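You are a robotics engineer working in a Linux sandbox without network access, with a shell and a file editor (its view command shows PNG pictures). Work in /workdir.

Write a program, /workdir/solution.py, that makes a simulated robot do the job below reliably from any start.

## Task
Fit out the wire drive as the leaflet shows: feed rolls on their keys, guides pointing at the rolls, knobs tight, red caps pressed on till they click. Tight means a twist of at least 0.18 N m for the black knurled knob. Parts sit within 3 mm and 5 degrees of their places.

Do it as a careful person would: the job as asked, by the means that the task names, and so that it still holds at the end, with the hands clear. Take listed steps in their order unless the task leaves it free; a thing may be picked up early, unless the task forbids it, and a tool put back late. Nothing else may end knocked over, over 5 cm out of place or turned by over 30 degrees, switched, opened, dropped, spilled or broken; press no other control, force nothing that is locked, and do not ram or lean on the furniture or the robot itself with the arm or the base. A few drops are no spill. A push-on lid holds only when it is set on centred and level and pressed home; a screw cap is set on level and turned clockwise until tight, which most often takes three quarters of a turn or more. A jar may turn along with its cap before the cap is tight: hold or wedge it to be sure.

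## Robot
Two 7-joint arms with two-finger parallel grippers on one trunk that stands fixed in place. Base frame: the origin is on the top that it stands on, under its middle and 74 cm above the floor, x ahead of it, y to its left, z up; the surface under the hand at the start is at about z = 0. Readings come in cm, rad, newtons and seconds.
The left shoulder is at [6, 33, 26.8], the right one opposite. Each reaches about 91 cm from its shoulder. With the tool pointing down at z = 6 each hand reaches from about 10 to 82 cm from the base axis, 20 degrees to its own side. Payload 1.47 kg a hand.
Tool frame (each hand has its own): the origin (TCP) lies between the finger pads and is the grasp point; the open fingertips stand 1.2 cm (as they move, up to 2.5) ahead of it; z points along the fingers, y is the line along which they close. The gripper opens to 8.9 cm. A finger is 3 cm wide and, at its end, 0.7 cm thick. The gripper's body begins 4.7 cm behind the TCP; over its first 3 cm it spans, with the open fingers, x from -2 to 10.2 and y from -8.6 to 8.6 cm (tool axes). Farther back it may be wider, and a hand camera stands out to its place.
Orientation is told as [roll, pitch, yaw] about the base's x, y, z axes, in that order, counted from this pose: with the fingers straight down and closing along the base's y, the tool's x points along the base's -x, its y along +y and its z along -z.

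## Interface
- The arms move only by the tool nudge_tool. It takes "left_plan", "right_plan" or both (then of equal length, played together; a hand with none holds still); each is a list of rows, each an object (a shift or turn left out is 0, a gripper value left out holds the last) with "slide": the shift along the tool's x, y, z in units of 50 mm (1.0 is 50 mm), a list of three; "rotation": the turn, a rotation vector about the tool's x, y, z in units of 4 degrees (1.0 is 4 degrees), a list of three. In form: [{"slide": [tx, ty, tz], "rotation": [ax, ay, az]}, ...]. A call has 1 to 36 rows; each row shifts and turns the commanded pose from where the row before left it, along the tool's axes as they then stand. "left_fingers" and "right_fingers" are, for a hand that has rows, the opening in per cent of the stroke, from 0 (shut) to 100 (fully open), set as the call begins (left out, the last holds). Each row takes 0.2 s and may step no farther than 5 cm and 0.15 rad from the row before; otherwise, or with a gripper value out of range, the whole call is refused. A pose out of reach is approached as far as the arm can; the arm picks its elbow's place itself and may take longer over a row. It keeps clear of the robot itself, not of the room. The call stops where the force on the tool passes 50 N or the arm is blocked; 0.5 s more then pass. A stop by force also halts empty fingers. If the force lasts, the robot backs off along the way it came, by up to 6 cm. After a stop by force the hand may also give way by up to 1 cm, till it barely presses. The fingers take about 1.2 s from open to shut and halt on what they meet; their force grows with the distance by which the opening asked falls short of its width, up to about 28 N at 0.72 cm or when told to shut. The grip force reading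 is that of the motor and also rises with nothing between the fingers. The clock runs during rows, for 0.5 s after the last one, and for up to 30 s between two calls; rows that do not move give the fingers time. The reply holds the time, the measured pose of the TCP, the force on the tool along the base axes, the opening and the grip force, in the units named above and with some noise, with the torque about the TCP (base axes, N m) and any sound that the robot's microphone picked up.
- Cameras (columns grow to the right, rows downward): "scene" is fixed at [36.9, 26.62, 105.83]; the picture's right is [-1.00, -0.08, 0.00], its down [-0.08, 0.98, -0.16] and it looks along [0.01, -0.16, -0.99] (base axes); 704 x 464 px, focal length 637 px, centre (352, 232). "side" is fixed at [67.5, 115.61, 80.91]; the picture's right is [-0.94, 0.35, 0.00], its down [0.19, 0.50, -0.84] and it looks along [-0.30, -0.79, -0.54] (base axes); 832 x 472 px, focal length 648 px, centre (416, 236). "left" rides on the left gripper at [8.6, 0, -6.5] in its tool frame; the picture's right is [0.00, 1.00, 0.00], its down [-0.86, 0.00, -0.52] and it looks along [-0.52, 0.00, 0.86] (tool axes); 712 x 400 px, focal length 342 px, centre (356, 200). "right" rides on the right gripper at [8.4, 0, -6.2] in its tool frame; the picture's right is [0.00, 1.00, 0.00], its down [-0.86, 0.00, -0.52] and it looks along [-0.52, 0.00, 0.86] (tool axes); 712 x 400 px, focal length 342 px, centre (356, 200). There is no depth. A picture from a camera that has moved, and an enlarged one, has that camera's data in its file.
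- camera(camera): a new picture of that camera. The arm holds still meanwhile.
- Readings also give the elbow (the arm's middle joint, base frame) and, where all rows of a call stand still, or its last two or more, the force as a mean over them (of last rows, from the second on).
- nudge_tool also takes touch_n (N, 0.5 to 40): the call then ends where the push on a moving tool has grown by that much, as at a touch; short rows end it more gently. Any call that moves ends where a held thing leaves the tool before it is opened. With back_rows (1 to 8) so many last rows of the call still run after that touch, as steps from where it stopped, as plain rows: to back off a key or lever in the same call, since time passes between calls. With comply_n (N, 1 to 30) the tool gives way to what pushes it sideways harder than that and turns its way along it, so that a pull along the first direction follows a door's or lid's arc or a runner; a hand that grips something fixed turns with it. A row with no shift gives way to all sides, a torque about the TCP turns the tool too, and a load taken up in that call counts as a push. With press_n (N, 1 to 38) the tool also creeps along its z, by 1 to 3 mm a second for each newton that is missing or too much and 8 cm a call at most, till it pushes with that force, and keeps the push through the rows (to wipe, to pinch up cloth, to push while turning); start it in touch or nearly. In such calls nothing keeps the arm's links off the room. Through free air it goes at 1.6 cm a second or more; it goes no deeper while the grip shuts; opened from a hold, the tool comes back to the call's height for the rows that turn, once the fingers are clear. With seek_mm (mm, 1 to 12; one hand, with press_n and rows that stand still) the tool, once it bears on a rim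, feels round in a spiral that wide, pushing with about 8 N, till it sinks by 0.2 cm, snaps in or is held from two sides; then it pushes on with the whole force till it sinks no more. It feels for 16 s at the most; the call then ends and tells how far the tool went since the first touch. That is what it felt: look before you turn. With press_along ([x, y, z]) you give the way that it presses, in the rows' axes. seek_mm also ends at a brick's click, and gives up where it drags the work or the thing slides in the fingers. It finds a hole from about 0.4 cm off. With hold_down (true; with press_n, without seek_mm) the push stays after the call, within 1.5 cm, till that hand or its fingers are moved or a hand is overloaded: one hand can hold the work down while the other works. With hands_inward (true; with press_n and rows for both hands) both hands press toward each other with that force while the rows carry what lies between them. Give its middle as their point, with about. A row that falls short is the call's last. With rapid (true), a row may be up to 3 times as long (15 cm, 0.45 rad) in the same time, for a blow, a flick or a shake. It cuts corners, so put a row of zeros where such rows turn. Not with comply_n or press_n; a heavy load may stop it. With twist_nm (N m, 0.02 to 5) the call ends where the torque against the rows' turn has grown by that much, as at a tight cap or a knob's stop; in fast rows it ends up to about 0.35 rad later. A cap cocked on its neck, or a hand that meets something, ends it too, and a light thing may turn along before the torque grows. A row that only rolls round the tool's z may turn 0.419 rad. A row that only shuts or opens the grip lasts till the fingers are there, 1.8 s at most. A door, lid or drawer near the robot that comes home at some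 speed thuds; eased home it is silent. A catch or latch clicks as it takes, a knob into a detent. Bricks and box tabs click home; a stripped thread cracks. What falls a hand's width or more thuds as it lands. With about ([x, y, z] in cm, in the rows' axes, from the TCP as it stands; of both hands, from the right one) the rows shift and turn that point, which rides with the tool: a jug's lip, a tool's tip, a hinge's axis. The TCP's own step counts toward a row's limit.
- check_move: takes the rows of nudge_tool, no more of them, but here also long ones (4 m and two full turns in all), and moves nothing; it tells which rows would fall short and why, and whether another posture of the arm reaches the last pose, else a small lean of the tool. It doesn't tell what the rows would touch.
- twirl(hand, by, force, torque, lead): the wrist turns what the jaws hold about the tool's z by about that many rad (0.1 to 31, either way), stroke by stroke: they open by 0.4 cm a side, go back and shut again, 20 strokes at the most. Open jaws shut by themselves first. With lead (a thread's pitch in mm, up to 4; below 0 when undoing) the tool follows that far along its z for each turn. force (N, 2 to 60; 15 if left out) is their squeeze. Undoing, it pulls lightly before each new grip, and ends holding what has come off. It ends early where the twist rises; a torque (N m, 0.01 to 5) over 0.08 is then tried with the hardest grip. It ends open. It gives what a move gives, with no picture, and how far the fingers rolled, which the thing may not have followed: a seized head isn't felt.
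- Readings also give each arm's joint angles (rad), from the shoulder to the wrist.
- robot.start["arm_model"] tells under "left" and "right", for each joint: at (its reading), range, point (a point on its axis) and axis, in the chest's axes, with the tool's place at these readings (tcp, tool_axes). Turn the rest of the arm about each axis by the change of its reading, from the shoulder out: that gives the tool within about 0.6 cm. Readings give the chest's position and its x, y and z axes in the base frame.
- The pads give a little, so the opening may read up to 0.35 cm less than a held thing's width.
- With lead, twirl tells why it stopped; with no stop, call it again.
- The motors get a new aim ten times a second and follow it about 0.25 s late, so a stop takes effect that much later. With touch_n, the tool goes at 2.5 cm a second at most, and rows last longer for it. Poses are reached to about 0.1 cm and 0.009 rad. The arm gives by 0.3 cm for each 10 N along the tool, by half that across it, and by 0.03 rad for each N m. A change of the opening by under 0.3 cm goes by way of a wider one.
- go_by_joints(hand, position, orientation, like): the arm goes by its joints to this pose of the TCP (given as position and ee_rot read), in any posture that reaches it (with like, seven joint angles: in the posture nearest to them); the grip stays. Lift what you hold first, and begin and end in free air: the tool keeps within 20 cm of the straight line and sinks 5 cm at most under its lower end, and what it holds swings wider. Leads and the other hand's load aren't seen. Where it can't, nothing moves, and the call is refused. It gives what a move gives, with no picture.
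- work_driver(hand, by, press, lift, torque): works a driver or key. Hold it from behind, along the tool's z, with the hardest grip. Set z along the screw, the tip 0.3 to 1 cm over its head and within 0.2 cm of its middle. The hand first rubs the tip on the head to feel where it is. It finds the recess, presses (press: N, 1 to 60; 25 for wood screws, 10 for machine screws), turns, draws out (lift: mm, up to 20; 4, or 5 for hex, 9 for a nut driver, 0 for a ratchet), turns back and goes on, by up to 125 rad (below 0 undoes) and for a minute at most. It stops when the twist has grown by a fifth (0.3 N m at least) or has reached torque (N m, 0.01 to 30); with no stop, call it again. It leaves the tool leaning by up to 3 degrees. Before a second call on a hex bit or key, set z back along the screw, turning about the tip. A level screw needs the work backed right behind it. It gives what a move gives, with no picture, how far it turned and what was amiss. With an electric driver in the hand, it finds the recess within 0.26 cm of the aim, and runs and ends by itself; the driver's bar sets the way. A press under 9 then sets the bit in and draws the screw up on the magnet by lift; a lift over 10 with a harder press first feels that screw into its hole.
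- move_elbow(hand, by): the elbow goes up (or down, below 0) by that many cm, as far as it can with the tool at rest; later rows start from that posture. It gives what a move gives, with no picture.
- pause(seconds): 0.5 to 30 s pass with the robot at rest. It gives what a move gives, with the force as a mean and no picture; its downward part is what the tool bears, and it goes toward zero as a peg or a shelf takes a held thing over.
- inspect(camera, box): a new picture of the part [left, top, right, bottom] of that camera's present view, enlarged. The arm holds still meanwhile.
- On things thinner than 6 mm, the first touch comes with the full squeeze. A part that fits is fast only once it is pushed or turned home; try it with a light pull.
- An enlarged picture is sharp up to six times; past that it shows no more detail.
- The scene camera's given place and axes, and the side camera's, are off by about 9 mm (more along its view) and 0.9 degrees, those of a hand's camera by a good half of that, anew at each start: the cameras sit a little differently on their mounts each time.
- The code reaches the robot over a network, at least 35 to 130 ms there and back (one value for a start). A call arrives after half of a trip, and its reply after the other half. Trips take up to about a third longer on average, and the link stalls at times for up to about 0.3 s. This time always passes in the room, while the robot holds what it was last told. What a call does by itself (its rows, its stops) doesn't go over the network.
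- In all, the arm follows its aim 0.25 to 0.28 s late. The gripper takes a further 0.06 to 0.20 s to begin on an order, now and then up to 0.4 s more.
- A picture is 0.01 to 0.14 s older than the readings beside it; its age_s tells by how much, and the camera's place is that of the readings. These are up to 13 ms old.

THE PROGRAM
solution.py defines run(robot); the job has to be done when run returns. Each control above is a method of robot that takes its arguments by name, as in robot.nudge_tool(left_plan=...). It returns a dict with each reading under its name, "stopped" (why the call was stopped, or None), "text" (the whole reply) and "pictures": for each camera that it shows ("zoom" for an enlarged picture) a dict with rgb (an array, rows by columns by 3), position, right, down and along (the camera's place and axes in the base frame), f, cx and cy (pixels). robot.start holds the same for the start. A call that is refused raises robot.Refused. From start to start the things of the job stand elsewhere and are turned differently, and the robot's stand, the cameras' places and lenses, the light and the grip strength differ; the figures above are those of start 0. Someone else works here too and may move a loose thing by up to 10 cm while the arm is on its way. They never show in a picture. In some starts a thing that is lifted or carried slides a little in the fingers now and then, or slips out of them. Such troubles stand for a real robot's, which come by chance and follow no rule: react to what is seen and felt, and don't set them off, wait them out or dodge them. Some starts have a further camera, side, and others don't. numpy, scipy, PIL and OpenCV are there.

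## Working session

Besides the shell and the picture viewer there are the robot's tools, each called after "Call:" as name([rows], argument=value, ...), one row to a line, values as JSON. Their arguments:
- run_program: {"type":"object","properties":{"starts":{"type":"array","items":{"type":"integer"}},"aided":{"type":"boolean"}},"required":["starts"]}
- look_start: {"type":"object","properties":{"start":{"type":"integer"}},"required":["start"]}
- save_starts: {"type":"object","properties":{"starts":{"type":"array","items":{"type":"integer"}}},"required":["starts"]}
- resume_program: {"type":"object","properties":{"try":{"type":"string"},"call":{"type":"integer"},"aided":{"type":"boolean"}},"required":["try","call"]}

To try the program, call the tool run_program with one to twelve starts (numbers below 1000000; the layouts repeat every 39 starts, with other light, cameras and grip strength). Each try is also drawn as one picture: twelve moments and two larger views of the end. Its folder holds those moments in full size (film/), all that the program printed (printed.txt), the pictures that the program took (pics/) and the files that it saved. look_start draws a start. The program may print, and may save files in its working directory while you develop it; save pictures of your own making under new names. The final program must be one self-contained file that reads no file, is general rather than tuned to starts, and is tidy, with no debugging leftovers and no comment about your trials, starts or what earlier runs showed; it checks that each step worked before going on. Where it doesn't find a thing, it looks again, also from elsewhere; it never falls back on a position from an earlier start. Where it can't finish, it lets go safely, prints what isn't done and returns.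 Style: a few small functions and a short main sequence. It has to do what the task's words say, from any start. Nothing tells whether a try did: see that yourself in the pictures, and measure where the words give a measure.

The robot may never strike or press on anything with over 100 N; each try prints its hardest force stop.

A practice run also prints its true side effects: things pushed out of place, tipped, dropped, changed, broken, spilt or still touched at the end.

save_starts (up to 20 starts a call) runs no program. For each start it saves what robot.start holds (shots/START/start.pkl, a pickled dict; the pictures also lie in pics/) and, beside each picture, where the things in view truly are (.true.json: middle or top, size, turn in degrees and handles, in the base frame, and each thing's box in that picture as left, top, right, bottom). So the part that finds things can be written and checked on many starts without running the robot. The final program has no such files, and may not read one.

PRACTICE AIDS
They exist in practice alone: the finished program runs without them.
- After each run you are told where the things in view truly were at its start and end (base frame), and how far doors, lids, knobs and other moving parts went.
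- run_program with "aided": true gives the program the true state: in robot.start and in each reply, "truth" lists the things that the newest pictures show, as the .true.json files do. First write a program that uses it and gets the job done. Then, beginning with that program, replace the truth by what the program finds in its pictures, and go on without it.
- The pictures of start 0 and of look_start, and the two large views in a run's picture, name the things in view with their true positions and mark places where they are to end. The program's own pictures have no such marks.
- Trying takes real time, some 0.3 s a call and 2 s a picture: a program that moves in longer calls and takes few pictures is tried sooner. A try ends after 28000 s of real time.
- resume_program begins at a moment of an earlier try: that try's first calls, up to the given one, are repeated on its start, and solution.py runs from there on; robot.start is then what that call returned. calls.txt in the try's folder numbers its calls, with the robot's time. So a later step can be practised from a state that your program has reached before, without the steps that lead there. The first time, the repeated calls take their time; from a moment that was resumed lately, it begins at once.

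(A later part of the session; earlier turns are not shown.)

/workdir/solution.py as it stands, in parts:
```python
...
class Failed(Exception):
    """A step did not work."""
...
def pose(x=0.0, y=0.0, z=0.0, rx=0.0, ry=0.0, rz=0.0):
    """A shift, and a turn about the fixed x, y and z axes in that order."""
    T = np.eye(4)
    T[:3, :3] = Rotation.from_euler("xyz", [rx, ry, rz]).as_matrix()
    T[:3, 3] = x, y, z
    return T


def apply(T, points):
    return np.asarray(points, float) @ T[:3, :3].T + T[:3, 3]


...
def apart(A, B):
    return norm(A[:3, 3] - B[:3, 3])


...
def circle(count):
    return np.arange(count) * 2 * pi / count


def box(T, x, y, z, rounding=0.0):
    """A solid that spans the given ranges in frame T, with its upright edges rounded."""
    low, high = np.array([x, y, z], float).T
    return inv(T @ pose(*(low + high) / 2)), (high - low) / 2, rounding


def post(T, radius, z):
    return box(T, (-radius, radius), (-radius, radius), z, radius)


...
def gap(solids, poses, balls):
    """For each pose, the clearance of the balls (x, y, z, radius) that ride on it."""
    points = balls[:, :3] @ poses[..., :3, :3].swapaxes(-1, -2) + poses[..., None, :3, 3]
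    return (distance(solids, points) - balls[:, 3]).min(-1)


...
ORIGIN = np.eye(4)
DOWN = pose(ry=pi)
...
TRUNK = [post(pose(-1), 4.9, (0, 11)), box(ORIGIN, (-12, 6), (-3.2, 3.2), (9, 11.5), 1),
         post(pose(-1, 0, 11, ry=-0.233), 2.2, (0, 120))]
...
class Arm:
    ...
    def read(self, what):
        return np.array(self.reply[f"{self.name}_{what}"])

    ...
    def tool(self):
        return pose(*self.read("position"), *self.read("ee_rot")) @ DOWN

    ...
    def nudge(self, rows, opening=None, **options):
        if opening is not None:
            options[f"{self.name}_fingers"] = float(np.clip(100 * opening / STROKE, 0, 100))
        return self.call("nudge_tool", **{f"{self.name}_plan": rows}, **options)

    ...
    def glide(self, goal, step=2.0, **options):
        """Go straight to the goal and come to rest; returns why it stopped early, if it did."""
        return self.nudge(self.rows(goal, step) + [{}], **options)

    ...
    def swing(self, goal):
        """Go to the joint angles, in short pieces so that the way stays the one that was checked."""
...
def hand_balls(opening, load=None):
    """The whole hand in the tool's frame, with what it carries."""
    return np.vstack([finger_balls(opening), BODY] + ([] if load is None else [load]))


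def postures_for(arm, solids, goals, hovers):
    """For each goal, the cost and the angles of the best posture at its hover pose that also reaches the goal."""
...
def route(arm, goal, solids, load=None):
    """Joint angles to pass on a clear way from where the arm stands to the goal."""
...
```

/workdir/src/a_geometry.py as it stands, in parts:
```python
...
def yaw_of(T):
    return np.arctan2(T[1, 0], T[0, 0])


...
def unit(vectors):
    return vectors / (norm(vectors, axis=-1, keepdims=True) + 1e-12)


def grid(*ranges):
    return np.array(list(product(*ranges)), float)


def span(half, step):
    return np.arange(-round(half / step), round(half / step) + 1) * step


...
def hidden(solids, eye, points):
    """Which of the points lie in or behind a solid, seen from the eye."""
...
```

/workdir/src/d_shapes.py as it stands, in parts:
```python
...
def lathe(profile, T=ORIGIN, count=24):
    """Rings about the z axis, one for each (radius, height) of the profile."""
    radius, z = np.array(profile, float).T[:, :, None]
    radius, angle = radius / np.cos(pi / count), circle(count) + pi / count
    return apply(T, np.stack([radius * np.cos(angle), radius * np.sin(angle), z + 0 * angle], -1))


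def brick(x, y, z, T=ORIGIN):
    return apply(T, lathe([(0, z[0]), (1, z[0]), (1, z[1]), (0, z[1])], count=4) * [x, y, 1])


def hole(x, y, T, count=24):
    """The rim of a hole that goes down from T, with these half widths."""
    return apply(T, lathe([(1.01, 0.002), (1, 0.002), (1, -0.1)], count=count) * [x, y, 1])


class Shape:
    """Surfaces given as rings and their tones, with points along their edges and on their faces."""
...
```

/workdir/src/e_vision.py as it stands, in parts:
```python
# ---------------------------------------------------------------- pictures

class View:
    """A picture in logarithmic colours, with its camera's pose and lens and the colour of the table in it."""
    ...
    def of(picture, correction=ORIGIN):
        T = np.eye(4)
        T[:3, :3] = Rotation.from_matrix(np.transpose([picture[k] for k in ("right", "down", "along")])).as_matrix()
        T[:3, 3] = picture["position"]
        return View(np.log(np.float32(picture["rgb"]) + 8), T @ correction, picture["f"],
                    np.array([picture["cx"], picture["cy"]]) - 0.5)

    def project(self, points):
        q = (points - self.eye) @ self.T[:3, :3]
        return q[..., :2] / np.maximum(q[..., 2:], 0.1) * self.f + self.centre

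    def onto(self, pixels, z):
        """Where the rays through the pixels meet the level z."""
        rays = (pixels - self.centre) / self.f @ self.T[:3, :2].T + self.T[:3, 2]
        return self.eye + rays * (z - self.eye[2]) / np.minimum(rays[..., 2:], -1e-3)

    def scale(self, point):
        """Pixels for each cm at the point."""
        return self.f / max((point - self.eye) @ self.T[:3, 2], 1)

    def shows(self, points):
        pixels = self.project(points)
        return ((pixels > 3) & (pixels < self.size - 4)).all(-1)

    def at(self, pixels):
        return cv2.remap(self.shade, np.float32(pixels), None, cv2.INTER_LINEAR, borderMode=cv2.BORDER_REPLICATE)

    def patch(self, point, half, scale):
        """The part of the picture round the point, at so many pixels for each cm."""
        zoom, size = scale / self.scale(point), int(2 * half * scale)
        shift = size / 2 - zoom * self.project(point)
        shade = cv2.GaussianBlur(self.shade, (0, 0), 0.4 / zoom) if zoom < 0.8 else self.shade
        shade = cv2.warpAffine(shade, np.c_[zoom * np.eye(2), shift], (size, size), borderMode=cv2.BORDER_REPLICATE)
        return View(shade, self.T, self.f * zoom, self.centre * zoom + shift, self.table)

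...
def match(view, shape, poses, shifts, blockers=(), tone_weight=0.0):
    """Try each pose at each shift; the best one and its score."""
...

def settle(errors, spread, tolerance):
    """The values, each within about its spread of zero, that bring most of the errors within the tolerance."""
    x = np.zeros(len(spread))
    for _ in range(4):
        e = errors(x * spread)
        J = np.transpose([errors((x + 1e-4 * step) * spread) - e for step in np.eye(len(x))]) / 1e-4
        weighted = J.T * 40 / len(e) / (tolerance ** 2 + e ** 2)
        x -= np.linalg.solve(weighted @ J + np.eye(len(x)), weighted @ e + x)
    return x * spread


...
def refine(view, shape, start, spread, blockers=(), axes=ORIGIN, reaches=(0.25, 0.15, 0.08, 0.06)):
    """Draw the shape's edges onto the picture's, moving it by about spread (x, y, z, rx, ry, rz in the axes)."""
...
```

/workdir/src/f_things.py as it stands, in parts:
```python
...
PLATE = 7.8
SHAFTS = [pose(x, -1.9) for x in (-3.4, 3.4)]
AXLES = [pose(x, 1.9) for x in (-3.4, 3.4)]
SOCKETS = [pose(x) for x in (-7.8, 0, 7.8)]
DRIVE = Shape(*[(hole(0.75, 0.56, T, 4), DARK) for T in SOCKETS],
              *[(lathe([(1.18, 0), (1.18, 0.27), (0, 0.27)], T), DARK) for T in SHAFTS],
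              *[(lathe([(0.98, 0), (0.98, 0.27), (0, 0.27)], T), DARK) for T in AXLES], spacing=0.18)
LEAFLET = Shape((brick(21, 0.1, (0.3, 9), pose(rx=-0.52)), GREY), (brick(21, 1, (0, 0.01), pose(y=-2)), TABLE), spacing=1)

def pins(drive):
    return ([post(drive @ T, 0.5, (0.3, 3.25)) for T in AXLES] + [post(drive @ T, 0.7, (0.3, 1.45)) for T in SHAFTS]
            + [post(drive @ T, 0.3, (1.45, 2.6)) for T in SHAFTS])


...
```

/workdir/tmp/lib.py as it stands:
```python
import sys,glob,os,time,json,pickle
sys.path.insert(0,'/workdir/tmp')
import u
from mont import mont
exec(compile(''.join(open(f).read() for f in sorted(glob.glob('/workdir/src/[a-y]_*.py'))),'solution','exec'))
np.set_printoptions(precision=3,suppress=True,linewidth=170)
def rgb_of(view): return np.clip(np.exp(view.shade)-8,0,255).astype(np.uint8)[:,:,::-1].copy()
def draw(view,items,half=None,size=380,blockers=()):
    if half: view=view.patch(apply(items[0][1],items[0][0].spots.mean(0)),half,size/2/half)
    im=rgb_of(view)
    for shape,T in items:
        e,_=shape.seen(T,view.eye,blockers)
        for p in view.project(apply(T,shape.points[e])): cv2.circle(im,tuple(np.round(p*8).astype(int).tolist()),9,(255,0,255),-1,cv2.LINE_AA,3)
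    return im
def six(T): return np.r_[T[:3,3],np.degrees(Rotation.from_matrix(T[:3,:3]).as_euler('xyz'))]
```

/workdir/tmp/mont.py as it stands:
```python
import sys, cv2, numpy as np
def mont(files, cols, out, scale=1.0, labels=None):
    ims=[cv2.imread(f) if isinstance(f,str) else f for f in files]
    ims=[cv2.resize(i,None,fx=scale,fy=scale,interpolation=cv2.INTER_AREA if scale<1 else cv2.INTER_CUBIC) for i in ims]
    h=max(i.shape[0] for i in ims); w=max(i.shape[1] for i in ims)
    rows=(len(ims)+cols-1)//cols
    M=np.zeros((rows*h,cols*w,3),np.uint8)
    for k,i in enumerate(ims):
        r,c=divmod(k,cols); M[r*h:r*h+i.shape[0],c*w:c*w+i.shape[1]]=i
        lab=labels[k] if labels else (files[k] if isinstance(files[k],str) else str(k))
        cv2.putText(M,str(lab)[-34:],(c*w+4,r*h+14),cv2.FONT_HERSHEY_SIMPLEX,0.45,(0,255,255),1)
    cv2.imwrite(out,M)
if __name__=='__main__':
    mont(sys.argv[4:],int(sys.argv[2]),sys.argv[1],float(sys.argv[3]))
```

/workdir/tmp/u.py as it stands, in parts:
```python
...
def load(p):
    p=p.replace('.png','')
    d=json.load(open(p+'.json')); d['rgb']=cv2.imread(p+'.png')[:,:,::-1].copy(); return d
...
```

```bash
cd /workdir && python3 - <<'E'
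s=open('src/f_things.py').read()
a=s.index('DRIVE = Shape');b=s.index('LEAFLET =')
s=s[:a]+'''DRIVE = Shape(*[(hole(0.75, 0.555, T @ pose(z=-0.07), 4), DARK) for T in SOCKETS],
              *[(lathe([(0, 0), (r, 0), (r, 0.2), (r - 0.02, 0.25), (r - 0.07, 0.27), (0, 0.27)], T), DARK)
                for r, posts in ((1.19, SHAFTS), (0.99, AXLES)) for T in posts], spacing=0.18)
KEY = Shape((brick(0.1, 0.145, (0.3, 1.09), pose(0.79)), YELLOW), (lathe([(0.7, 0.3), (0.7, 1.35), (0, 1.35)]), GREY),
            spacing=0.08)
RACK = pose(20, 7, -PLATE)
'''+s[b:]
open('src/f_things.py','w').write(s)
E
cat > src/g_bench.py <<'E'
# ---------------------------------------------------------------- the bench

class Camera:
    def __init__(self, robot, name):
        self.robot, self.name, self.correction = robot, name, ORIGIN
        self.first = View.of(robot.start["pictures"][name])

    def look(self, point=None, half=3.0, moved=ORIGIN):
        """A new picture, enlarged round the point if one is given."""
        if point is None:
            return View.of(self.robot.camera(camera=self.name)["pictures"][self.name], self.correction)
        view = View(self.first.shade, moved @ self.first.T @ self.correction, self.first.f, self.first.centre)
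        size = view.size * np.clip(2 * half * view.scale(point) / view.size[1], 1 / 6, 1)
        corner = np.clip(view.project(point) - size / 2, 0, view.size - size)
        reply = self.robot.inspect(camera=self.name, box=[int(edge) for edge in (*corner, *(corner + size))])
        return View.of(reply["pictures"]["zoom"], self.correction)


class Hand(Arm):
    """An arm with its camera, and the drive's pose as this camera has measured it."""

    def __init__(self, robot, name):
        super().__init__(robot, name)
        self.camera, self.first_tool, self.drive = Camera(robot, name), self.tool, None

    @property
    def mount(self):
        return inv(self.first_tool) @ self.camera.first.T @ self.camera.correction

    def look(self, point=None, half=3.0):
        return self.camera.look(point, half, self.tool @ inv(self.first_tool))

    def viewpoints(self, point, away, yaws, pitches):
        """Tool poses from which the camera looks at the point."""
        back = pose(*-apply(self.mount, (0, 0, away)))
        return np.array([pose(*point, 0, pitch, yaw) @ DOWN @ back for yaw, pitch in product(yaws, pitches)])


class Bench:
    """What is known of the table and the things on it."""

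    def __init__(self, robot):
        self.scene, self.hands = Camera(robot, "scene"), [Hand(robot, "left"), Hand(robot, "right")]
        self.drive, self.leaflet, self.keys = None, None, []
        self.loose, self.fitted = [], []

    def fixtures(self):
        D = self.drive
        slope, width = (D @ pose(0, 9, -PLATE), 40) if self.leaflet is None else (self.leaflet, 21.5)
        return TRUNK + [box(D, (-10.8, 10.8), (-5, 5), (-PLATE, 0)), box(D, (-11, 11), (-6, 6), (-PLATE, -7.1)),
                        post(D @ pose(z=-3.9, rx=-pi / 2), 2.9, (4, 14)),
                        box(D @ RACK, (-5.2, 5.2), (-2.4, 2.4), (0, 1.3)),
                        box(slope @ pose(rx=-0.52), (-width, width), (-0.3, 15), (0, 31.5)),
                        box(D, (-200, 200), (42, 99), (-20, 200))]

    def solids(self, hand, but=None):
        """Everything that the hand has to keep clear of."""
        others = [solid for other in self.hands if other is not hand for solid in other.solids()]
        parts = [solid for part in self.loose + self.fitted if part is not but for solid in part.solids()]
        return [box(ORIGIN, (-200, 200), (-200, 200), (-50, 0))] + self.fixtures() + pins(self.drive) + parts + others

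    def travel(self, hand, q, load=None):
        for via in route(hand, q, self.solids(hand), load):
            hand.swing(via)

    def visit(self, hand, goals, costs=0.0):
        """Take the empty hand to the handiest of the goals; False if it can reach none."""
        solids = self.solids(hand)
        cost, q = postures_for(hand, solids, goals, goals)
        cost = np.where(gap(solids + hand.column, goals, hand_balls(hand.opening)) > 1.5, cost + costs, np.inf)
        for i in np.argsort(cost)[:min(3, np.isfinite(cost).sum())]:
            try:
                self.travel(hand, q[i])
            except Failed as failure:
                print("Trying another way:", failure)
                continue
            hand.nudge([{}])
            return True
        return False

    def park(self, hand):
        spots = [hand.foot @ pose(rz=angle) @ pose(28, 0, 36) for angle in circle(16)]
        goals = np.array([spot @ pose(rz=yaw) @ DOWN for spot in spots for yaw in (pi / 2, pi, -pi / 2)])
        nearness = np.maximum(0, 62 - norm(goals[:, :2, 3] - self.drive[:2, 3], axis=1))
        if not self.visit(hand, goals, 0.05 * nearness):
            raise Failed(f"there is no room to park the {hand.name} arm")


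# ---------------------------------------------------------------- finding the drive

def drive_guesses(view):
    """Poses at which the picture looks most like the plate, with its dark sockets and collars."""
    x, y = np.meshgrid(span(10, 0.25), span(4.25, 0.25))
    collars = np.hypot(np.abs(x) - 3.4, np.abs(y) - 1.9)
    sockets = (np.abs((x + 3.9) % 7.8 - 3.9) < 0.75) & (np.abs(y) < 0.56)
    pattern = cv2.GaussianBlur(np.float32(1 - sockets - (collars < 1.1) + 0.7 * (collars < 0.55)), (0, 0), 0.8)
    level = np.stack([*np.meshgrid(span(50, 0.25), span(50, 0.25)), np.zeros((401, 401))], -1)
    middle, guesses = view.onto(view.centre, PLATE), []
    for yaw in circle(45) / 2:
        T = pose(*middle, rz=yaw)
        top = cv2.GaussianBlur(view.at(view.project(apply(T, level))).mean(2), (0, 0), 0.6)
        _, score, _, (column, row) = cv2.minMaxLoc(cv2.matchTemplate(top, pattern, cv2.TM_CCOEFF_NORMED))
        guesses.append((score, T @ pose(column * 0.25 - 40, row * 0.25 - 45.75)))
    guesses = [T for _, T in sorted(guesses, key=lambda guess: -guess[0])]
    return [T for i, T in enumerate(guesses) if all(apart(T, earlier) > 5 for earlier in guesses[:i])][:3]


def fit_drive(view, guess, doubt, spread):
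    turns = [guess @ pose(rz=turn) for turn in span(0.08, 0.04)]
    shifts = grid(span(doubt, 0.25), span(doubt, 0.25), span(spread[2], 0.8))
    T = match(view.patch(guess[:3, 3], 14, 5), DRIVE, turns, shifts, pins(guess))[0]
    return refine(view, DRIVE, T, spread, pins(T), reaches=(0.4, 0.3, 0.2, 0.1, 0.07, 0.05))


def find_drive(bench):
    """Look for the drive with the scene camera; draw the arms in and aside where they hide it."""
    for aside in (0, 12, -24, None):
        for guess in drive_guesses(bench.scene.look()):
            view = bench.scene.look(guess[:3, 3], 12)
            fit = max((fit_drive(view, guess @ pose(rz=turn), 0.75, (1, 1, 0, 0, 0, 0.1)) for turn in (0, pi)),
                      key=lambda fit: fit.support)
            print("drive", fit.support)
            if fit.support > 0.5:
                return fit.pose
        for hand in bench.hands * (aside is not None):
            x, y = hand.tool[:2, 3] - hand.foot[:2, 3]
            inward = min(0, 28 - np.hypot(x, y))
            hand.glide(pose(*apply(pose(rz=np.arctan2(y, x)), (inward, aside, 3))) @ hand.tool, 1, touch_n=8)
    raise Failed("the drive was not found")


def with_table(bench, view):
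    """The view with the table's colour taken from the open table round the drive."""
    points = apply(bench.drive, grid(span(36, 1), span(24, 1), [-PLATE]))
    solids = bench.fixtures() + [solid for hand in bench.hands for solid in hand.solids()[:9]]
    points = points[view.shows(points) & ~hidden(solids, view.eye, points)]
    colours = view.at(view.project(points)[None])[0] if len(points) > 30 else view.shade.reshape(-1, 3)
    green = np.median(colours[:, 1])
    view.table = green + np.median(colours - colours[:, 1:2], 0)
    return view


def find_leaflet(bench):
    """The pose of the leaflet's foot, which stands somewhere behind the drive."""
    guess = bench.drive @ pose(0, 19, -PLATE)
    view = with_table(bench, bench.scene.look()).patch(guess[:3, 3], 50, 3)
    arms = [solid for hand in bench.hands for solid in hand.solids()]
    for half, step, turn in ((20, 1, 0.45), (2, 0.25, 0.06)):
        guess, score = match(view, LEAFLET, [guess @ pose(rz=yaw) for yaw in span(turn, turn / 9)],
                             grid(span(half, step), span(half, step), [0]), arms if half < 5 else (), 0.6)
    print("leaflet", score)
    return guess if score > 0.45 else None


def calibrate(bench, hand):
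    """Look at the drive from all sides, and solve for the camera's place on the hand and the drive's pose."""
    sights = []
    for yaw in hand.first_yaw + circle(4):
        goals = hand.viewpoints(bench.drive[:3, 3], 17.5, yaw + span(0.6, 0.2), (0, 0.25))
        if bench.visit(hand, goals, np.add.outer(np.abs(span(0.6, 0.2)), (0, 0.5)).ravel()):
            view = hand.look(bench.drive[:3, 3], 7.5)
            fit = fit_drive(view, bench.drive, 3, (1, 1, 1.6, 0.05, 0.05, 0.1))
            print("view", fit.support)
            if fit.support > 0.65:
                sights.append((view, fit))
    if len(sights) < 3:
        raise Failed(f"the {hand.name} camera has not seen enough of the drive")

    def drive(x):
        return bench.drive @ pose(x[6], x[7], rz=x[8])

    def errors(x):
        return np.concatenate([fit.errors(view, view.T @ inv(view.T @ pose(*x[:6])) @ drive(x)) for view, fit in sights])

    x = settle(errors, np.array([1, 1, 2, 0.03, 0.03, 0.03, 3, 3, 0.1]), 0.04, 12)
    print("calibration", x, np.median(np.abs(errors(x))))
    if np.median(np.abs(errors(x))) > 0.05:
        raise Failed(f"the {hand.name} camera's pictures of the drive disagree")
    hand.camera.correction, hand.drive = hand.camera.correction @ pose(*x[:6]), drive(x)
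    return sights


E
sed -i 's/def settle(errors, spread, tolerance):/def settle(errors, spread, tolerance, rounds=4):/; s/    for _ in range(4):\r\?$/    for _ in range(rounds):/' src/e_vision.py
sed -i 's/for yaw in hand.first_yaw + circle(4):/for yaw in yaw_of(hand.foot) + np.arctan2(*(bench.drive - hand.foot)[1::-1, 3]) + pi \/ 4 + circle(4):/' src/g_bench.py
cat > tmp/dev.py <<'E'

# ---- development wrapper
import pickle, time, traceback
np.set_printoptions(precision=3, suppress=True, linewidth=170)
LOG = []
STATE = {}
def six(T): return np.r_[T[:3,3],np.degrees(Rotation.from_matrix(T[:3,:3]).as_euler('xyz'))]
_look = Camera.look
def _logged(self, point=None, half=3.0, moved=ORIGIN):
    import sys
    v = _look(self, point, half, moved); b = STATE.get('bench')
    fr = sys._getframe(1); fr = fr.f_back if fr.f_code.co_name == 'look' else fr
    h = next((h for h in b.hands if h.name == self.name), None) if b else None
    LOG.append(dict(k=len(LOG), cam=self.name, tag=fr.f_code.co_name, T=v.T, f=v.f, centre=v.centre, point=point, tool=h and h.tool, opening=h and h.opening,
        drive=b and b.drive, leaflet=b and b.leaflet, arms=b and [a.solids() for a in b.hands], truth=STATE.get('truth'),
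        loose=b and [(p.kind.name, p.pose) for p in b.loose], fitted=b and [(p.kind.name, p.pose) for p in b.fitted]))
    STATE['k'] = len(LOG) - 1
    return v
Camera.look = _logged
_init = Bench.__init__
def _binit(self, robot):
    _init(self, robot); STATE['bench'] = self
Bench.__init__ = _binit
class Spy:
    def __init__(s, r): s.r, s.start, s.Refused = r, r.start, r.Refused; s.n = 0; STATE['truth'] = r.start.get('truth'); STATE['spy'] = s; s.trace = open('trace.txt', 'w')
    def __getattr__(s, k):
        def f(**a):
            out = getattr(s.r, k)(**a); s.n += 1
            if k in ('camera', 'inspect'): STATE['truth'] = out.get('truth')
            h = a.get('hand') or ('left' if 'left_plan' in a else 'right')
            s.trace.write(f"{s.n} {k} {({x: y for x, y in a.items() if 'plan' not in x and x not in ('like', 'position', 'orientation')})} " + (f"pic {len(LOG)}" if k in ('camera', 'inspect') else ' '.join(str(out.get(x)) for x in ('time', h + '_position', h + '_ee_rot', h + '_force', h + '_wrist_torque', h + '_width', 'stopped'))
                + ' ' + str({x: y for x, y in out.items() if x not in ('text', 'pictures', 'truth', 'time', 'stopped') and not x.startswith(('left_', 'right_', 'chest'))})) + '\n'); s.trace.flush()
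            return out
        return f
_run = run
def run(robot):
    t = time.process_time()
    try: _run(Spy(robot))
    except Exception: traceback.print_exc(); print(traceback.format_exc())
    finally:
        pickle.dump(LOG, open('log.pkl', 'wb')); print('cpu', round(time.process_time() - t), 'pictures', len(LOG), 'calls', STATE['spy'].n)
E
cat > tmp/ex4.py <<'E'
def run(robot):
    b=Bench(robot)
    b.drive=find_drive(b);print(six(b.drive))
    b.hands.sort(key=lambda h:apart(h.foot,b.drive))
    h,o=b.hands
    b.park(o);print('parked',o.tool[:3,3],o.q)
    b.leaflet=find_leaflet(b);print(None if b.leaflet is None else six(b.leaflet@pose(y=9.65)),[(t['centre'],t['yaw']) for t in robot.start['truth'] if t['name']=='leaflet'])
    calibrate(b,h)
    b.scene.correction=inv(b.scene.first.T)@h.drive@inv(b.drive)@b.scene.first.T
    b.drive=h.drive;print(six(b.drive))
    for x,y in((22,10),(22,-12),(0,-17),(-22,-12),(-22,10),(0,14)):
        pt=apply(b.drive,(x,y,-PLATE))
        if b.visit(h,h.viewpoints(pt,32,circle(12),(.5,.25,0)),np.tile((0,.2,.5),12)): h.look()
        else: print('no view',x,y)
    b.park(h)
    for x,y in((20,0),(-20,0)): b.scene.look(apply(b.drive,(x,y,-PLATE)),24)
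E
cat > build.sh <<'E'
#!/bin/bash
# usage: build.sh [extra files]  -> solution.py
cd /workdir; cat src/[a-y]_*.py "$@" > solution.py; python3 -m py_compile solution.py && wc -l solution.py
E
chmod +x build.sh; ./build.sh tmp/ex4.py tmp/dev.py
cat > tmp/t3.py <<'E'
from lib import *
class R:
    def __init__(s,n): s.start=pickle.load(open(f'/workdir/shots/{n}/start.pkl','rb'))
    def camera(s,camera): return s.start
    def inspect(s,camera,box): return dict(pictures=dict(zoom=s.start['pictures'][camera]))
drv=pickle.load(open('tmp/drives.pkl','rb'))
for n in drv:
    r=R(n);b=Bench(r);t=time.time();g=drive_guesses(b.scene.first)
    b.drive=pose(*drv[n][0][:2],7.8,rz=drv[n][1]);t1=time.time()
    L=find_leaflet(b)
    T=[t for f in glob.glob(f'shots/{n}/pics/*.true.json') for t in json.load(open(f))['things'] if t['name']=='leaflet'][0]
    print(n,[round(apart(x,b.drive),1) for x in g],None if L is None else six(inv(pose(*T['centre'][:2],rz=np.radians(T['yaw'])))@L@pose(y=9.65))[[0,1,5]],round(t1-t,1),round(time.time()-t1,1))
E
python3 tmp/t3.py | paste - -
```

```text
855 solution.py
leaflet 0.73498666	0 [np.float64(0.1), np.float64(13.9), np.float64(36.5)] [2.056 2.491 0.146] 1.6 2.0
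leaflet 0.6276561	1 [np.float64(0.4), np.float64(19.6), np.float64(18.4)] [6.789 1.549 0.247] 1.3 1.9
leaflet 0.72828126	2 [np.float64(0.1), np.float64(5.9), np.float64(31.7)] [ 3.648 31.555  9.236] 1.2 2.3
leaflet 0.7115	3 [np.float64(0.3), np.float64(46.4), np.float64(10.0)] [0.857 0.101 1.17 ] 1.3 2.0
leaflet 0.72022843	4 [np.float64(0.1), np.float64(21.0), np.float64(5.6)] [ 2.201 -1.291 -1.921] 1.4 1.7
leaflet 0.7252757	5 [np.float64(0.2), np.float64(10.6), np.float64(40.0)] [0.137 0.695 0.305] 1.4 2.3
leaflet 0.6903968	6 [np.float64(0.3), np.float64(5.9), np.float64(30.8)] [3.88  0.451 0.753] 1.2 2.1
leaflet 0.7115958	7 [np.float64(0.3), np.float64(11.0), np.float64(23.5)] [ 1.003  3.42  -1.448] 1.5 2.4
leaflet 0.70754504	8 [np.float64(0.3), np.float64(39.9), np.float64(17.4)] [ 1.527 -1.413 -1.483] 1.4 2.3
leaflet 0.734735	9 [np.float64(0.1), np.float64(22.2), np.float64(26.3)] [-0.276 -0.427  0.294] 1.4 1.8
leaflet 0.7112697	10 [np.float64(0.2), np.float64(5.8), np.float64(20.7)] [-0.113  0.852 -1.034] 1.2 1.7
leaflet 0.737154	11 [np.float64(0.2), np.float64(15.8), np.float64(41.9)] [ 0.998  3.337 -1.528] 1.2 2.1
leaflet 0.7224635	12 [np.float64(0.4), np.float64(7.9), np.float64(23.9)] [ 4.285 -0.745 -1.571] 1.3 1.9
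leaflet 0.7188576	13 [np.float64(0.0), np.float64(6.1), np.float64(20.1)] [ 3.925  1.893 -0.594] 1.1 1.9
leaflet 0.7039243	14 [np.float64(0.1), np.float64(5.5), np.float64(22.3)] [ 2.06   1.463 -0.393] 1.4 1.7
leaflet 0.7381439	15 [np.float64(0.5), np.float64(11.4), np.float64(16.0)] [ 0.175  1.185 -0.101] 1.4 2.4
leaflet 0.7208804	16 [np.float64(0.3), np.float64(10.0), np.float64(22.2)] [ 1.43   0.619 -5.157] 1.3 2.0
leaflet 0.66773987	17 [np.float64(0.1), np.float64(6.1), np.float64(11.3)] [  8.159 -22.544 -13.494] 1.4 1.9
leaflet 0.672574	18 [np.float64(0.1), np.float64(6.0), np.float64(16.0)] [  6.427 -24.14   -9.292] 1.1 1.8
leaflet 0.6395147	19 [np.float64(0.1), np.float64(6.0), np.float64(8.0)] [ 11.825 -24.98   11.303] 1.1 1.8
leaflet 0.70611334	20 [np.float64(0.4), np.float64(25.3), np.float64(30.2)] [-3.861 30.442  1.899] 1.1 2.4
leaflet 0.7302382	21 [np.float64(0.2), np.float64(8.1), np.float64(17.8)] [ 1.897 -3.132 -0.674] 1.3 2.2
leaflet 0.72799325	22 [np.float64(0.3), np.float64(54.5), np.float64(10.4)] [ 0.45  -1.007 -0.775] 1.2 1.8
leaflet 0.6865916	23 [np.float64(0.2), np.float64(25.4), np.float64(17.7)] [ 7.53  34.695  1.708] 1.2 2.1
leaflet 0.704062	24 [np.float64(0.4), np.float64(9.8), np.float64(7.9)] [ 3.287 -0.251 -0.618] 1.6 2.2
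leaflet 0.65568495	25 [np.float64(0.2), np.float64(10.6), np.float64(46.2)] [1.765 0.893 1.348] 1.1 1.9
leaflet 0.7415395	26 [np.float64(0.2), np.float64(40.7), np.float64(16.6)] [ 4.168 -2.069  0.629] 1.2 2.2
leaflet 0.76489055	27 [np.float64(0.0), np.float64(24.2), np.float64(5.3)] [-0.896 -0.247 -0.281] 1.5 2.3
leaflet 0.74267447	Traceback (most recent call last):
  File "/workdir/tmp/t3.py", line 11, in <module>
    T=[t for f in glob.glob(f'shots/{n}/pics/*.true.json') for t in json.load(open(f))['things'] if t['name']=='leaflet'][0]
      ~~~~~~~~~~~~~~~~~~~~~~~~~~~~~~~~~~~~~~~~~~~~~~~~~~~~~~~~~~~~~~~~~~~~~~~~~~~~~~~~~~~~~~~~~~~~~~~~~~~~~~~~~~~~~~~~~~~^^^
IndexError: list index out of range
```

```bash
cd /workdir && cat > tmp/t4.py <<'E'
from lib import *
ims=[]
for n,c in ((24,'scene'),(20,'scene'),(21,'scene'),(0,'side'),(16,'scene'),(9,'scene')):
    st=pickle.load(open(f'/workdir/shots/{n}/start.pkl','rb'));v=View.of(st['pictures'][c])
    T=[t for f in glob.glob(f'shots/{n}/pics/*.true.json') for t in json.load(open(f))['things'] if t['name']=='leaflet'][0]
    L=pose(*T['centre'][:2],rz=np.radians(T['yaw']))@pose(y=-9.65,rx=-.52)
    X,Z=np.meshgrid(np.arange(-25,25,.08),np.arange(35,-5,-.08))
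    im=np.clip(np.exp(v.at(v.project(apply(L,np.stack([X,0*X,Z],-1)))))-8,0,255).astype(np.uint8)
    ims.append(u.grid(im,(25,20),.08,5)[:,:,::-1])
mont(ims,3,'tmp/m1.png')
E
python3 tmp/t4.py
```

```text
(no output)
```

View /workdir/tmp/m1.png

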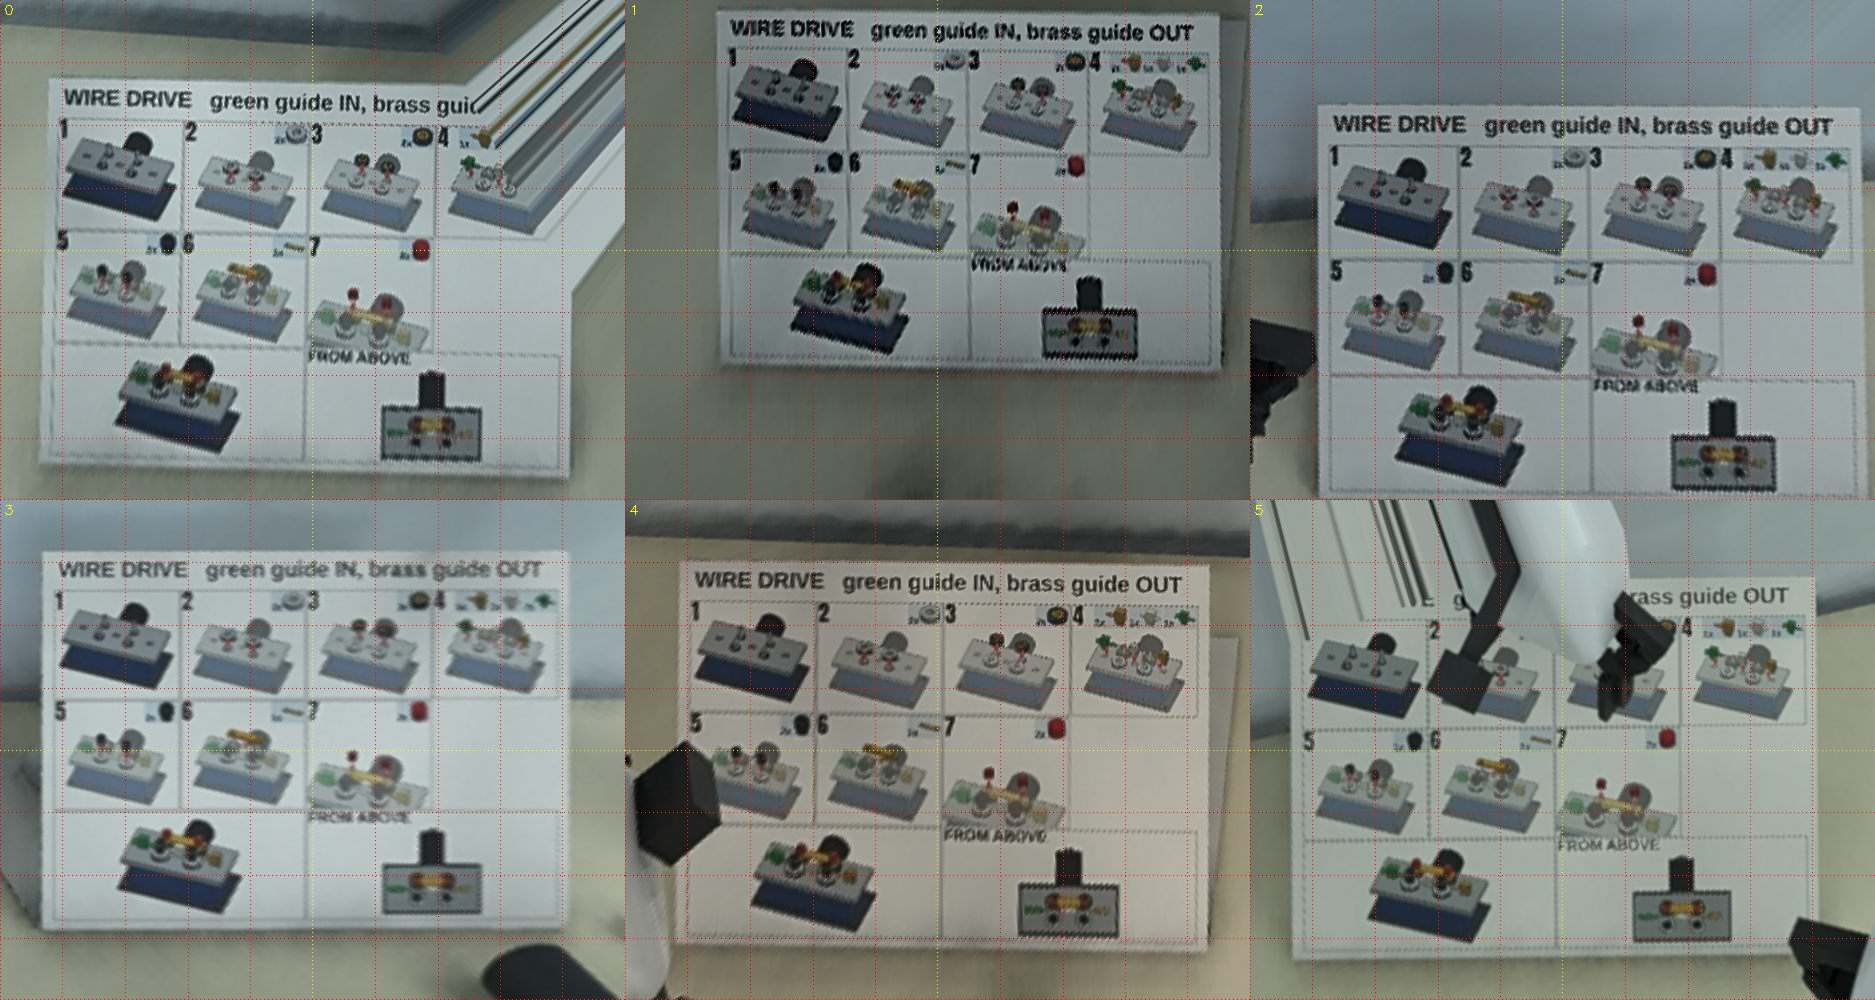

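```bash
cd /workdir && python3 - <<'E'
s=open('src/f_things.py').read()
a=s.index('LEAFLET =');b=s.index('\n',a)
s=s[:a]+'''LEAN = pose(rx=-0.52)
# The leaflet's drawings: how far across and up the sheet, and how dark.
DRAWINGS = [(-15.3, 22.3, 2), (-5.2, 21.3, 1), (4.8, 21.3, 1), (15, 21.3, 1), (-15.3, 12.3, 1), (-5.2, 12.3, 1),
            (4.8, 10.5, 0.7), (-10, 4.3, 2), (10, 3, 2)]'''+s[b:]
open('src/f_things.py','w').write(s)
s=open('src/g_bench.py').read()
s=s.replace("slope @ pose(rx=-0.52)","slope @ LEAN")
a=s.index('def find_leaflet');b=s.index('def calibrate')
s=s[:a]+'''def find_leaflet(view, drive):
    """The pose of the leaflet's foot, found by its dark drawings; None if the picture does not show it."""
    sheet = grid(span(19.5, 1.5), [0], 14 + span(13.5, 1.5))
    ink = sum(dark * np.exp(-((sheet[:, 0] - x) / 4) ** 2 - ((sheet[:, 2] - z) / 2.7) ** 2) for x, z, dark in DRAWINGS)
    ink = unit(ink - ink.mean())
    best = drive @ pose(0, 19, -PLATE)
    grey, cm = view.shade.mean(2), view.scale(apply(best @ LEAN, (0, 0, 14)))
    darkness = np.clip(cv2.GaussianBlur(grey, (0, 0), 4 * cm) - cv2.GaussianBlur(grey, (0, 0), 0.9 * cm), -0.2, 0.4)
    for half, step, turn in ((21, 1.4, 0.45), (1.5, 0.3, 0.08)):
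        tries = []
        shifts = grid(span(half, step), span(0.7 * half, 0.7 * step), [0])
        for yaw in span(turn, turn / 7):
            points = apply(best @ pose(rz=yaw) @ LEAN, sheet) + (shifts @ best[:3, :3].T)[:, None]
            seen = cv2.remap(darkness, np.float32(view.project(points)), None, cv2.INTER_LINEAR)
            scores = unit(seen - seen.mean(1, keepdims=True)) @ ink
            tries.append((scores.max(), best @ pose(*shifts[scores.argmax()], rz=yaw)))
        score, best = max(tries, key=lambda tried: tried[0])
    print("leaflet", score)
    return best if score > 0.5 else None


'''+s[b:]
open('src/g_bench.py','w').write(s)
s=open('tmp/t3.py').read()
s=s.replace("g=drive_guesses(b.scene.first)","g=[]").replace("find_leaflet(b)","find_leaflet(b.scene.first,b.drive)").replace("if t['name']=='leaflet'][0]","if t['name']=='leaflet'];T=T[0] if T else dict(centre=[0,0],yaw=0)").replace("score > 0.5","score > 0.0")
open('tmp/t3.py','w').write(s)
E
sed -i 's/find_leaflet(b)/find_leaflet(b.scene.look(),b.drive)/' tmp/ex4.py; python3 tmp/t3.py | paste - - | cut -c1-90 | paste - -
```

```text
leaflet 0.6314247821665793	0 [] [-0.717  1.557  1.374] 0.0 1.3	leaflet 0.5508146010460322	1 [] [ 1.67   1.893 -1.936] 0.0 1.5
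leaflet 0.5542676682956786	2 [] [25.629 16.74  11.964] 0.0 1.5	leaflet 0.8222935633486553	3 [] [-0.176 -0.93   2.943] 0.0 2.1
leaflet 0.7476361309941632	4 [] [ 1.499 -1.626  0.972] 0.0 1.7	leaflet 0.6528753881572386	5 [] [-0.051 -0.294 -0.05 ] 0.0 1.3
leaflet 0.6324232064639663	6 [] [ 0.633 -0.746 -0.338] 0.0 1.3	leaflet 0.6074142238587498	7 [] [0.324 2.657 1.662] 0.0 1.4
leaflet 0.6440907980028884	8 [] [ 1.764 -2.358 -0.31 ] 0.0 1.4	leaflet 0.6771383761034108	9 [] [-0.764 -0.986  3.295] 0.0 1.3
leaflet 0.517409628546338	10 [] [20.46   0.07   3.085] 0.0 1.4	leaflet 0.5141775021006031	11 [] [-0.851  2.407  0.655] 0.0 1.3
leaflet 0.7671897961357177	12 [] [ 0.97  -1.393  1.922] 0.0 1.4	leaflet 0.7758949986631363	13 [] [ 0.293  0.863 -0.021] 0.0 1.3
leaflet 0.47484190550381367	14 [] None 0.0 1.3	leaflet 0.5686149675746048	15 [] [1.249 0.621 2.   ] 0.0 1.2
leaflet 0.7906087764273065	16 [] [ 0.753 -0.249 -0.   ] 0.0 1.3	leaflet 0.5108314381437616	17 [] [-0.428  2.767  1.021] 0.0 1.1
leaflet 0.5553921379769415	18 [] [-0.915 -0.516 -0.288] 0.0 1.3	leaflet 0.49259105258426933	19 [] None 0.0 1.2
leaflet 0.8079997467234928	20 [] [1.542 2.865 0.317] 0.0 1.3	leaflet 0.7861969174230751	21 [] [ 1.408 -3.935  0.036] 0.0 1.2
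leaflet 0.7256928111395804	22 [] [ 0.305 -1.779  2.281] 0.0 1.2	leaflet 0.5432603357411417	23 [] [-1.662  0.829 -3.367] 0.0 1.3
leaflet 0.8219046974795308	24 [] [-0.096 -1.107  0.31 ] 0.0 1.3	leaflet 0.7870435667286082	25 [] [ 0.13  -0.192  2.057] 0.0 1.5
leaflet 0.6048825879606025	26 [] [ 1.915 -3.143  2.648] 0.0 1.3	leaflet 0.5078545905045393	27 [] [-0.564 -0.127  1.683] 0.0 1.3
leaflet 0.7679148497059332	28 [] [ 64.231 -32.382 -81.605] 0.0 1.1	leaflet 0.8130211881873383	29 [] [0.986 0.335 1.993] 0.0 1.1
leaflet 0.6452736010418375	30 [] [-0.854  0.46  -0.338] 0.0 1.1	leaflet 0.5849662660764496	31 [] [1.64  1.752 2.986] 0.0 1.2
leaflet 0.7499778388962672	32 [] [0.888 0.072 1.662] 0.0 1.0	leaflet 0.6334268772918049	33 [] [-2.005  1.571  1.655] 0.0 1.2
leaflet 0.6561499247133161	34 [] [ 0.195 -0.058  0.648] 0.0 1.2	leaflet 0.5415535447920854	36 [] [ 0.841 -0.809  3.31 ] 0.0 1.4
leaflet 0.6070111784851547	37 [] [18.182  0.927 10.36 ] 0.0 1.2	leaflet 0.6711263398713381	38 [] [ 1.3    2.345 -1.662] 0.0 1.1
```

```bash
cd /workdir && sed -i 's/return best if score > 0.5 else None/return best if score > 0.66 else None/' src/g_bench.py && cat > tmp/ex4.py <<'E'
def run(robot):
    b=Bench(robot)
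    b.drive=find_drive(b);print(six(b.drive))
    b.hands.sort(key=lambda h:apart(h.foot,b.drive))
    h,o=b.hands
    b.park(o);print('parked',o.tool[:3,3],o.q)
    calibrate(b,h)
    b.scene.correction=inv(b.scene.first.T)@h.drive@inv(b.drive)@b.scene.first.T
    b.drive=h.drive;print(six(b.drive))
    pt=apply(b.drive,(0,24,0))
    b.visit(h,h.viewpoints(pt,42,yaw_of(b.drive)+pi/2+span(.6,.3),(0,-.2,.2)))
    for v in (b.scene.look(),h.look()):
        L=find_leaflet(v,b.drive)
        if L is not None: b.leaflet=L
        print(None if L is None else six(L@pose(y=9.65)),[(t['centre'],t['yaw']) for t in STATE['truth'] if t['name']=='leaflet'])
    for x,y in((22,10),(22,-12),(0,-17),(-22,-12),(-22,10),(0,14)):
        pt=apply(b.drive,(x,y,-PLATE))
        if b.visit(h,h.viewpoints(pt,32,circle(12),(.5,.25,0)),np.tile((0,.2,.5),12)): h.look()
        else: print('no view',x,y)
    b.park(h)
    for x,y in((20,0),(-20,0)): b.scene.look(apply(b.drive,(x,y,-PLATE)),24)
E
./build.sh tmp/ex4.py tmp/dev.py
```

```text
872 solution.py
```

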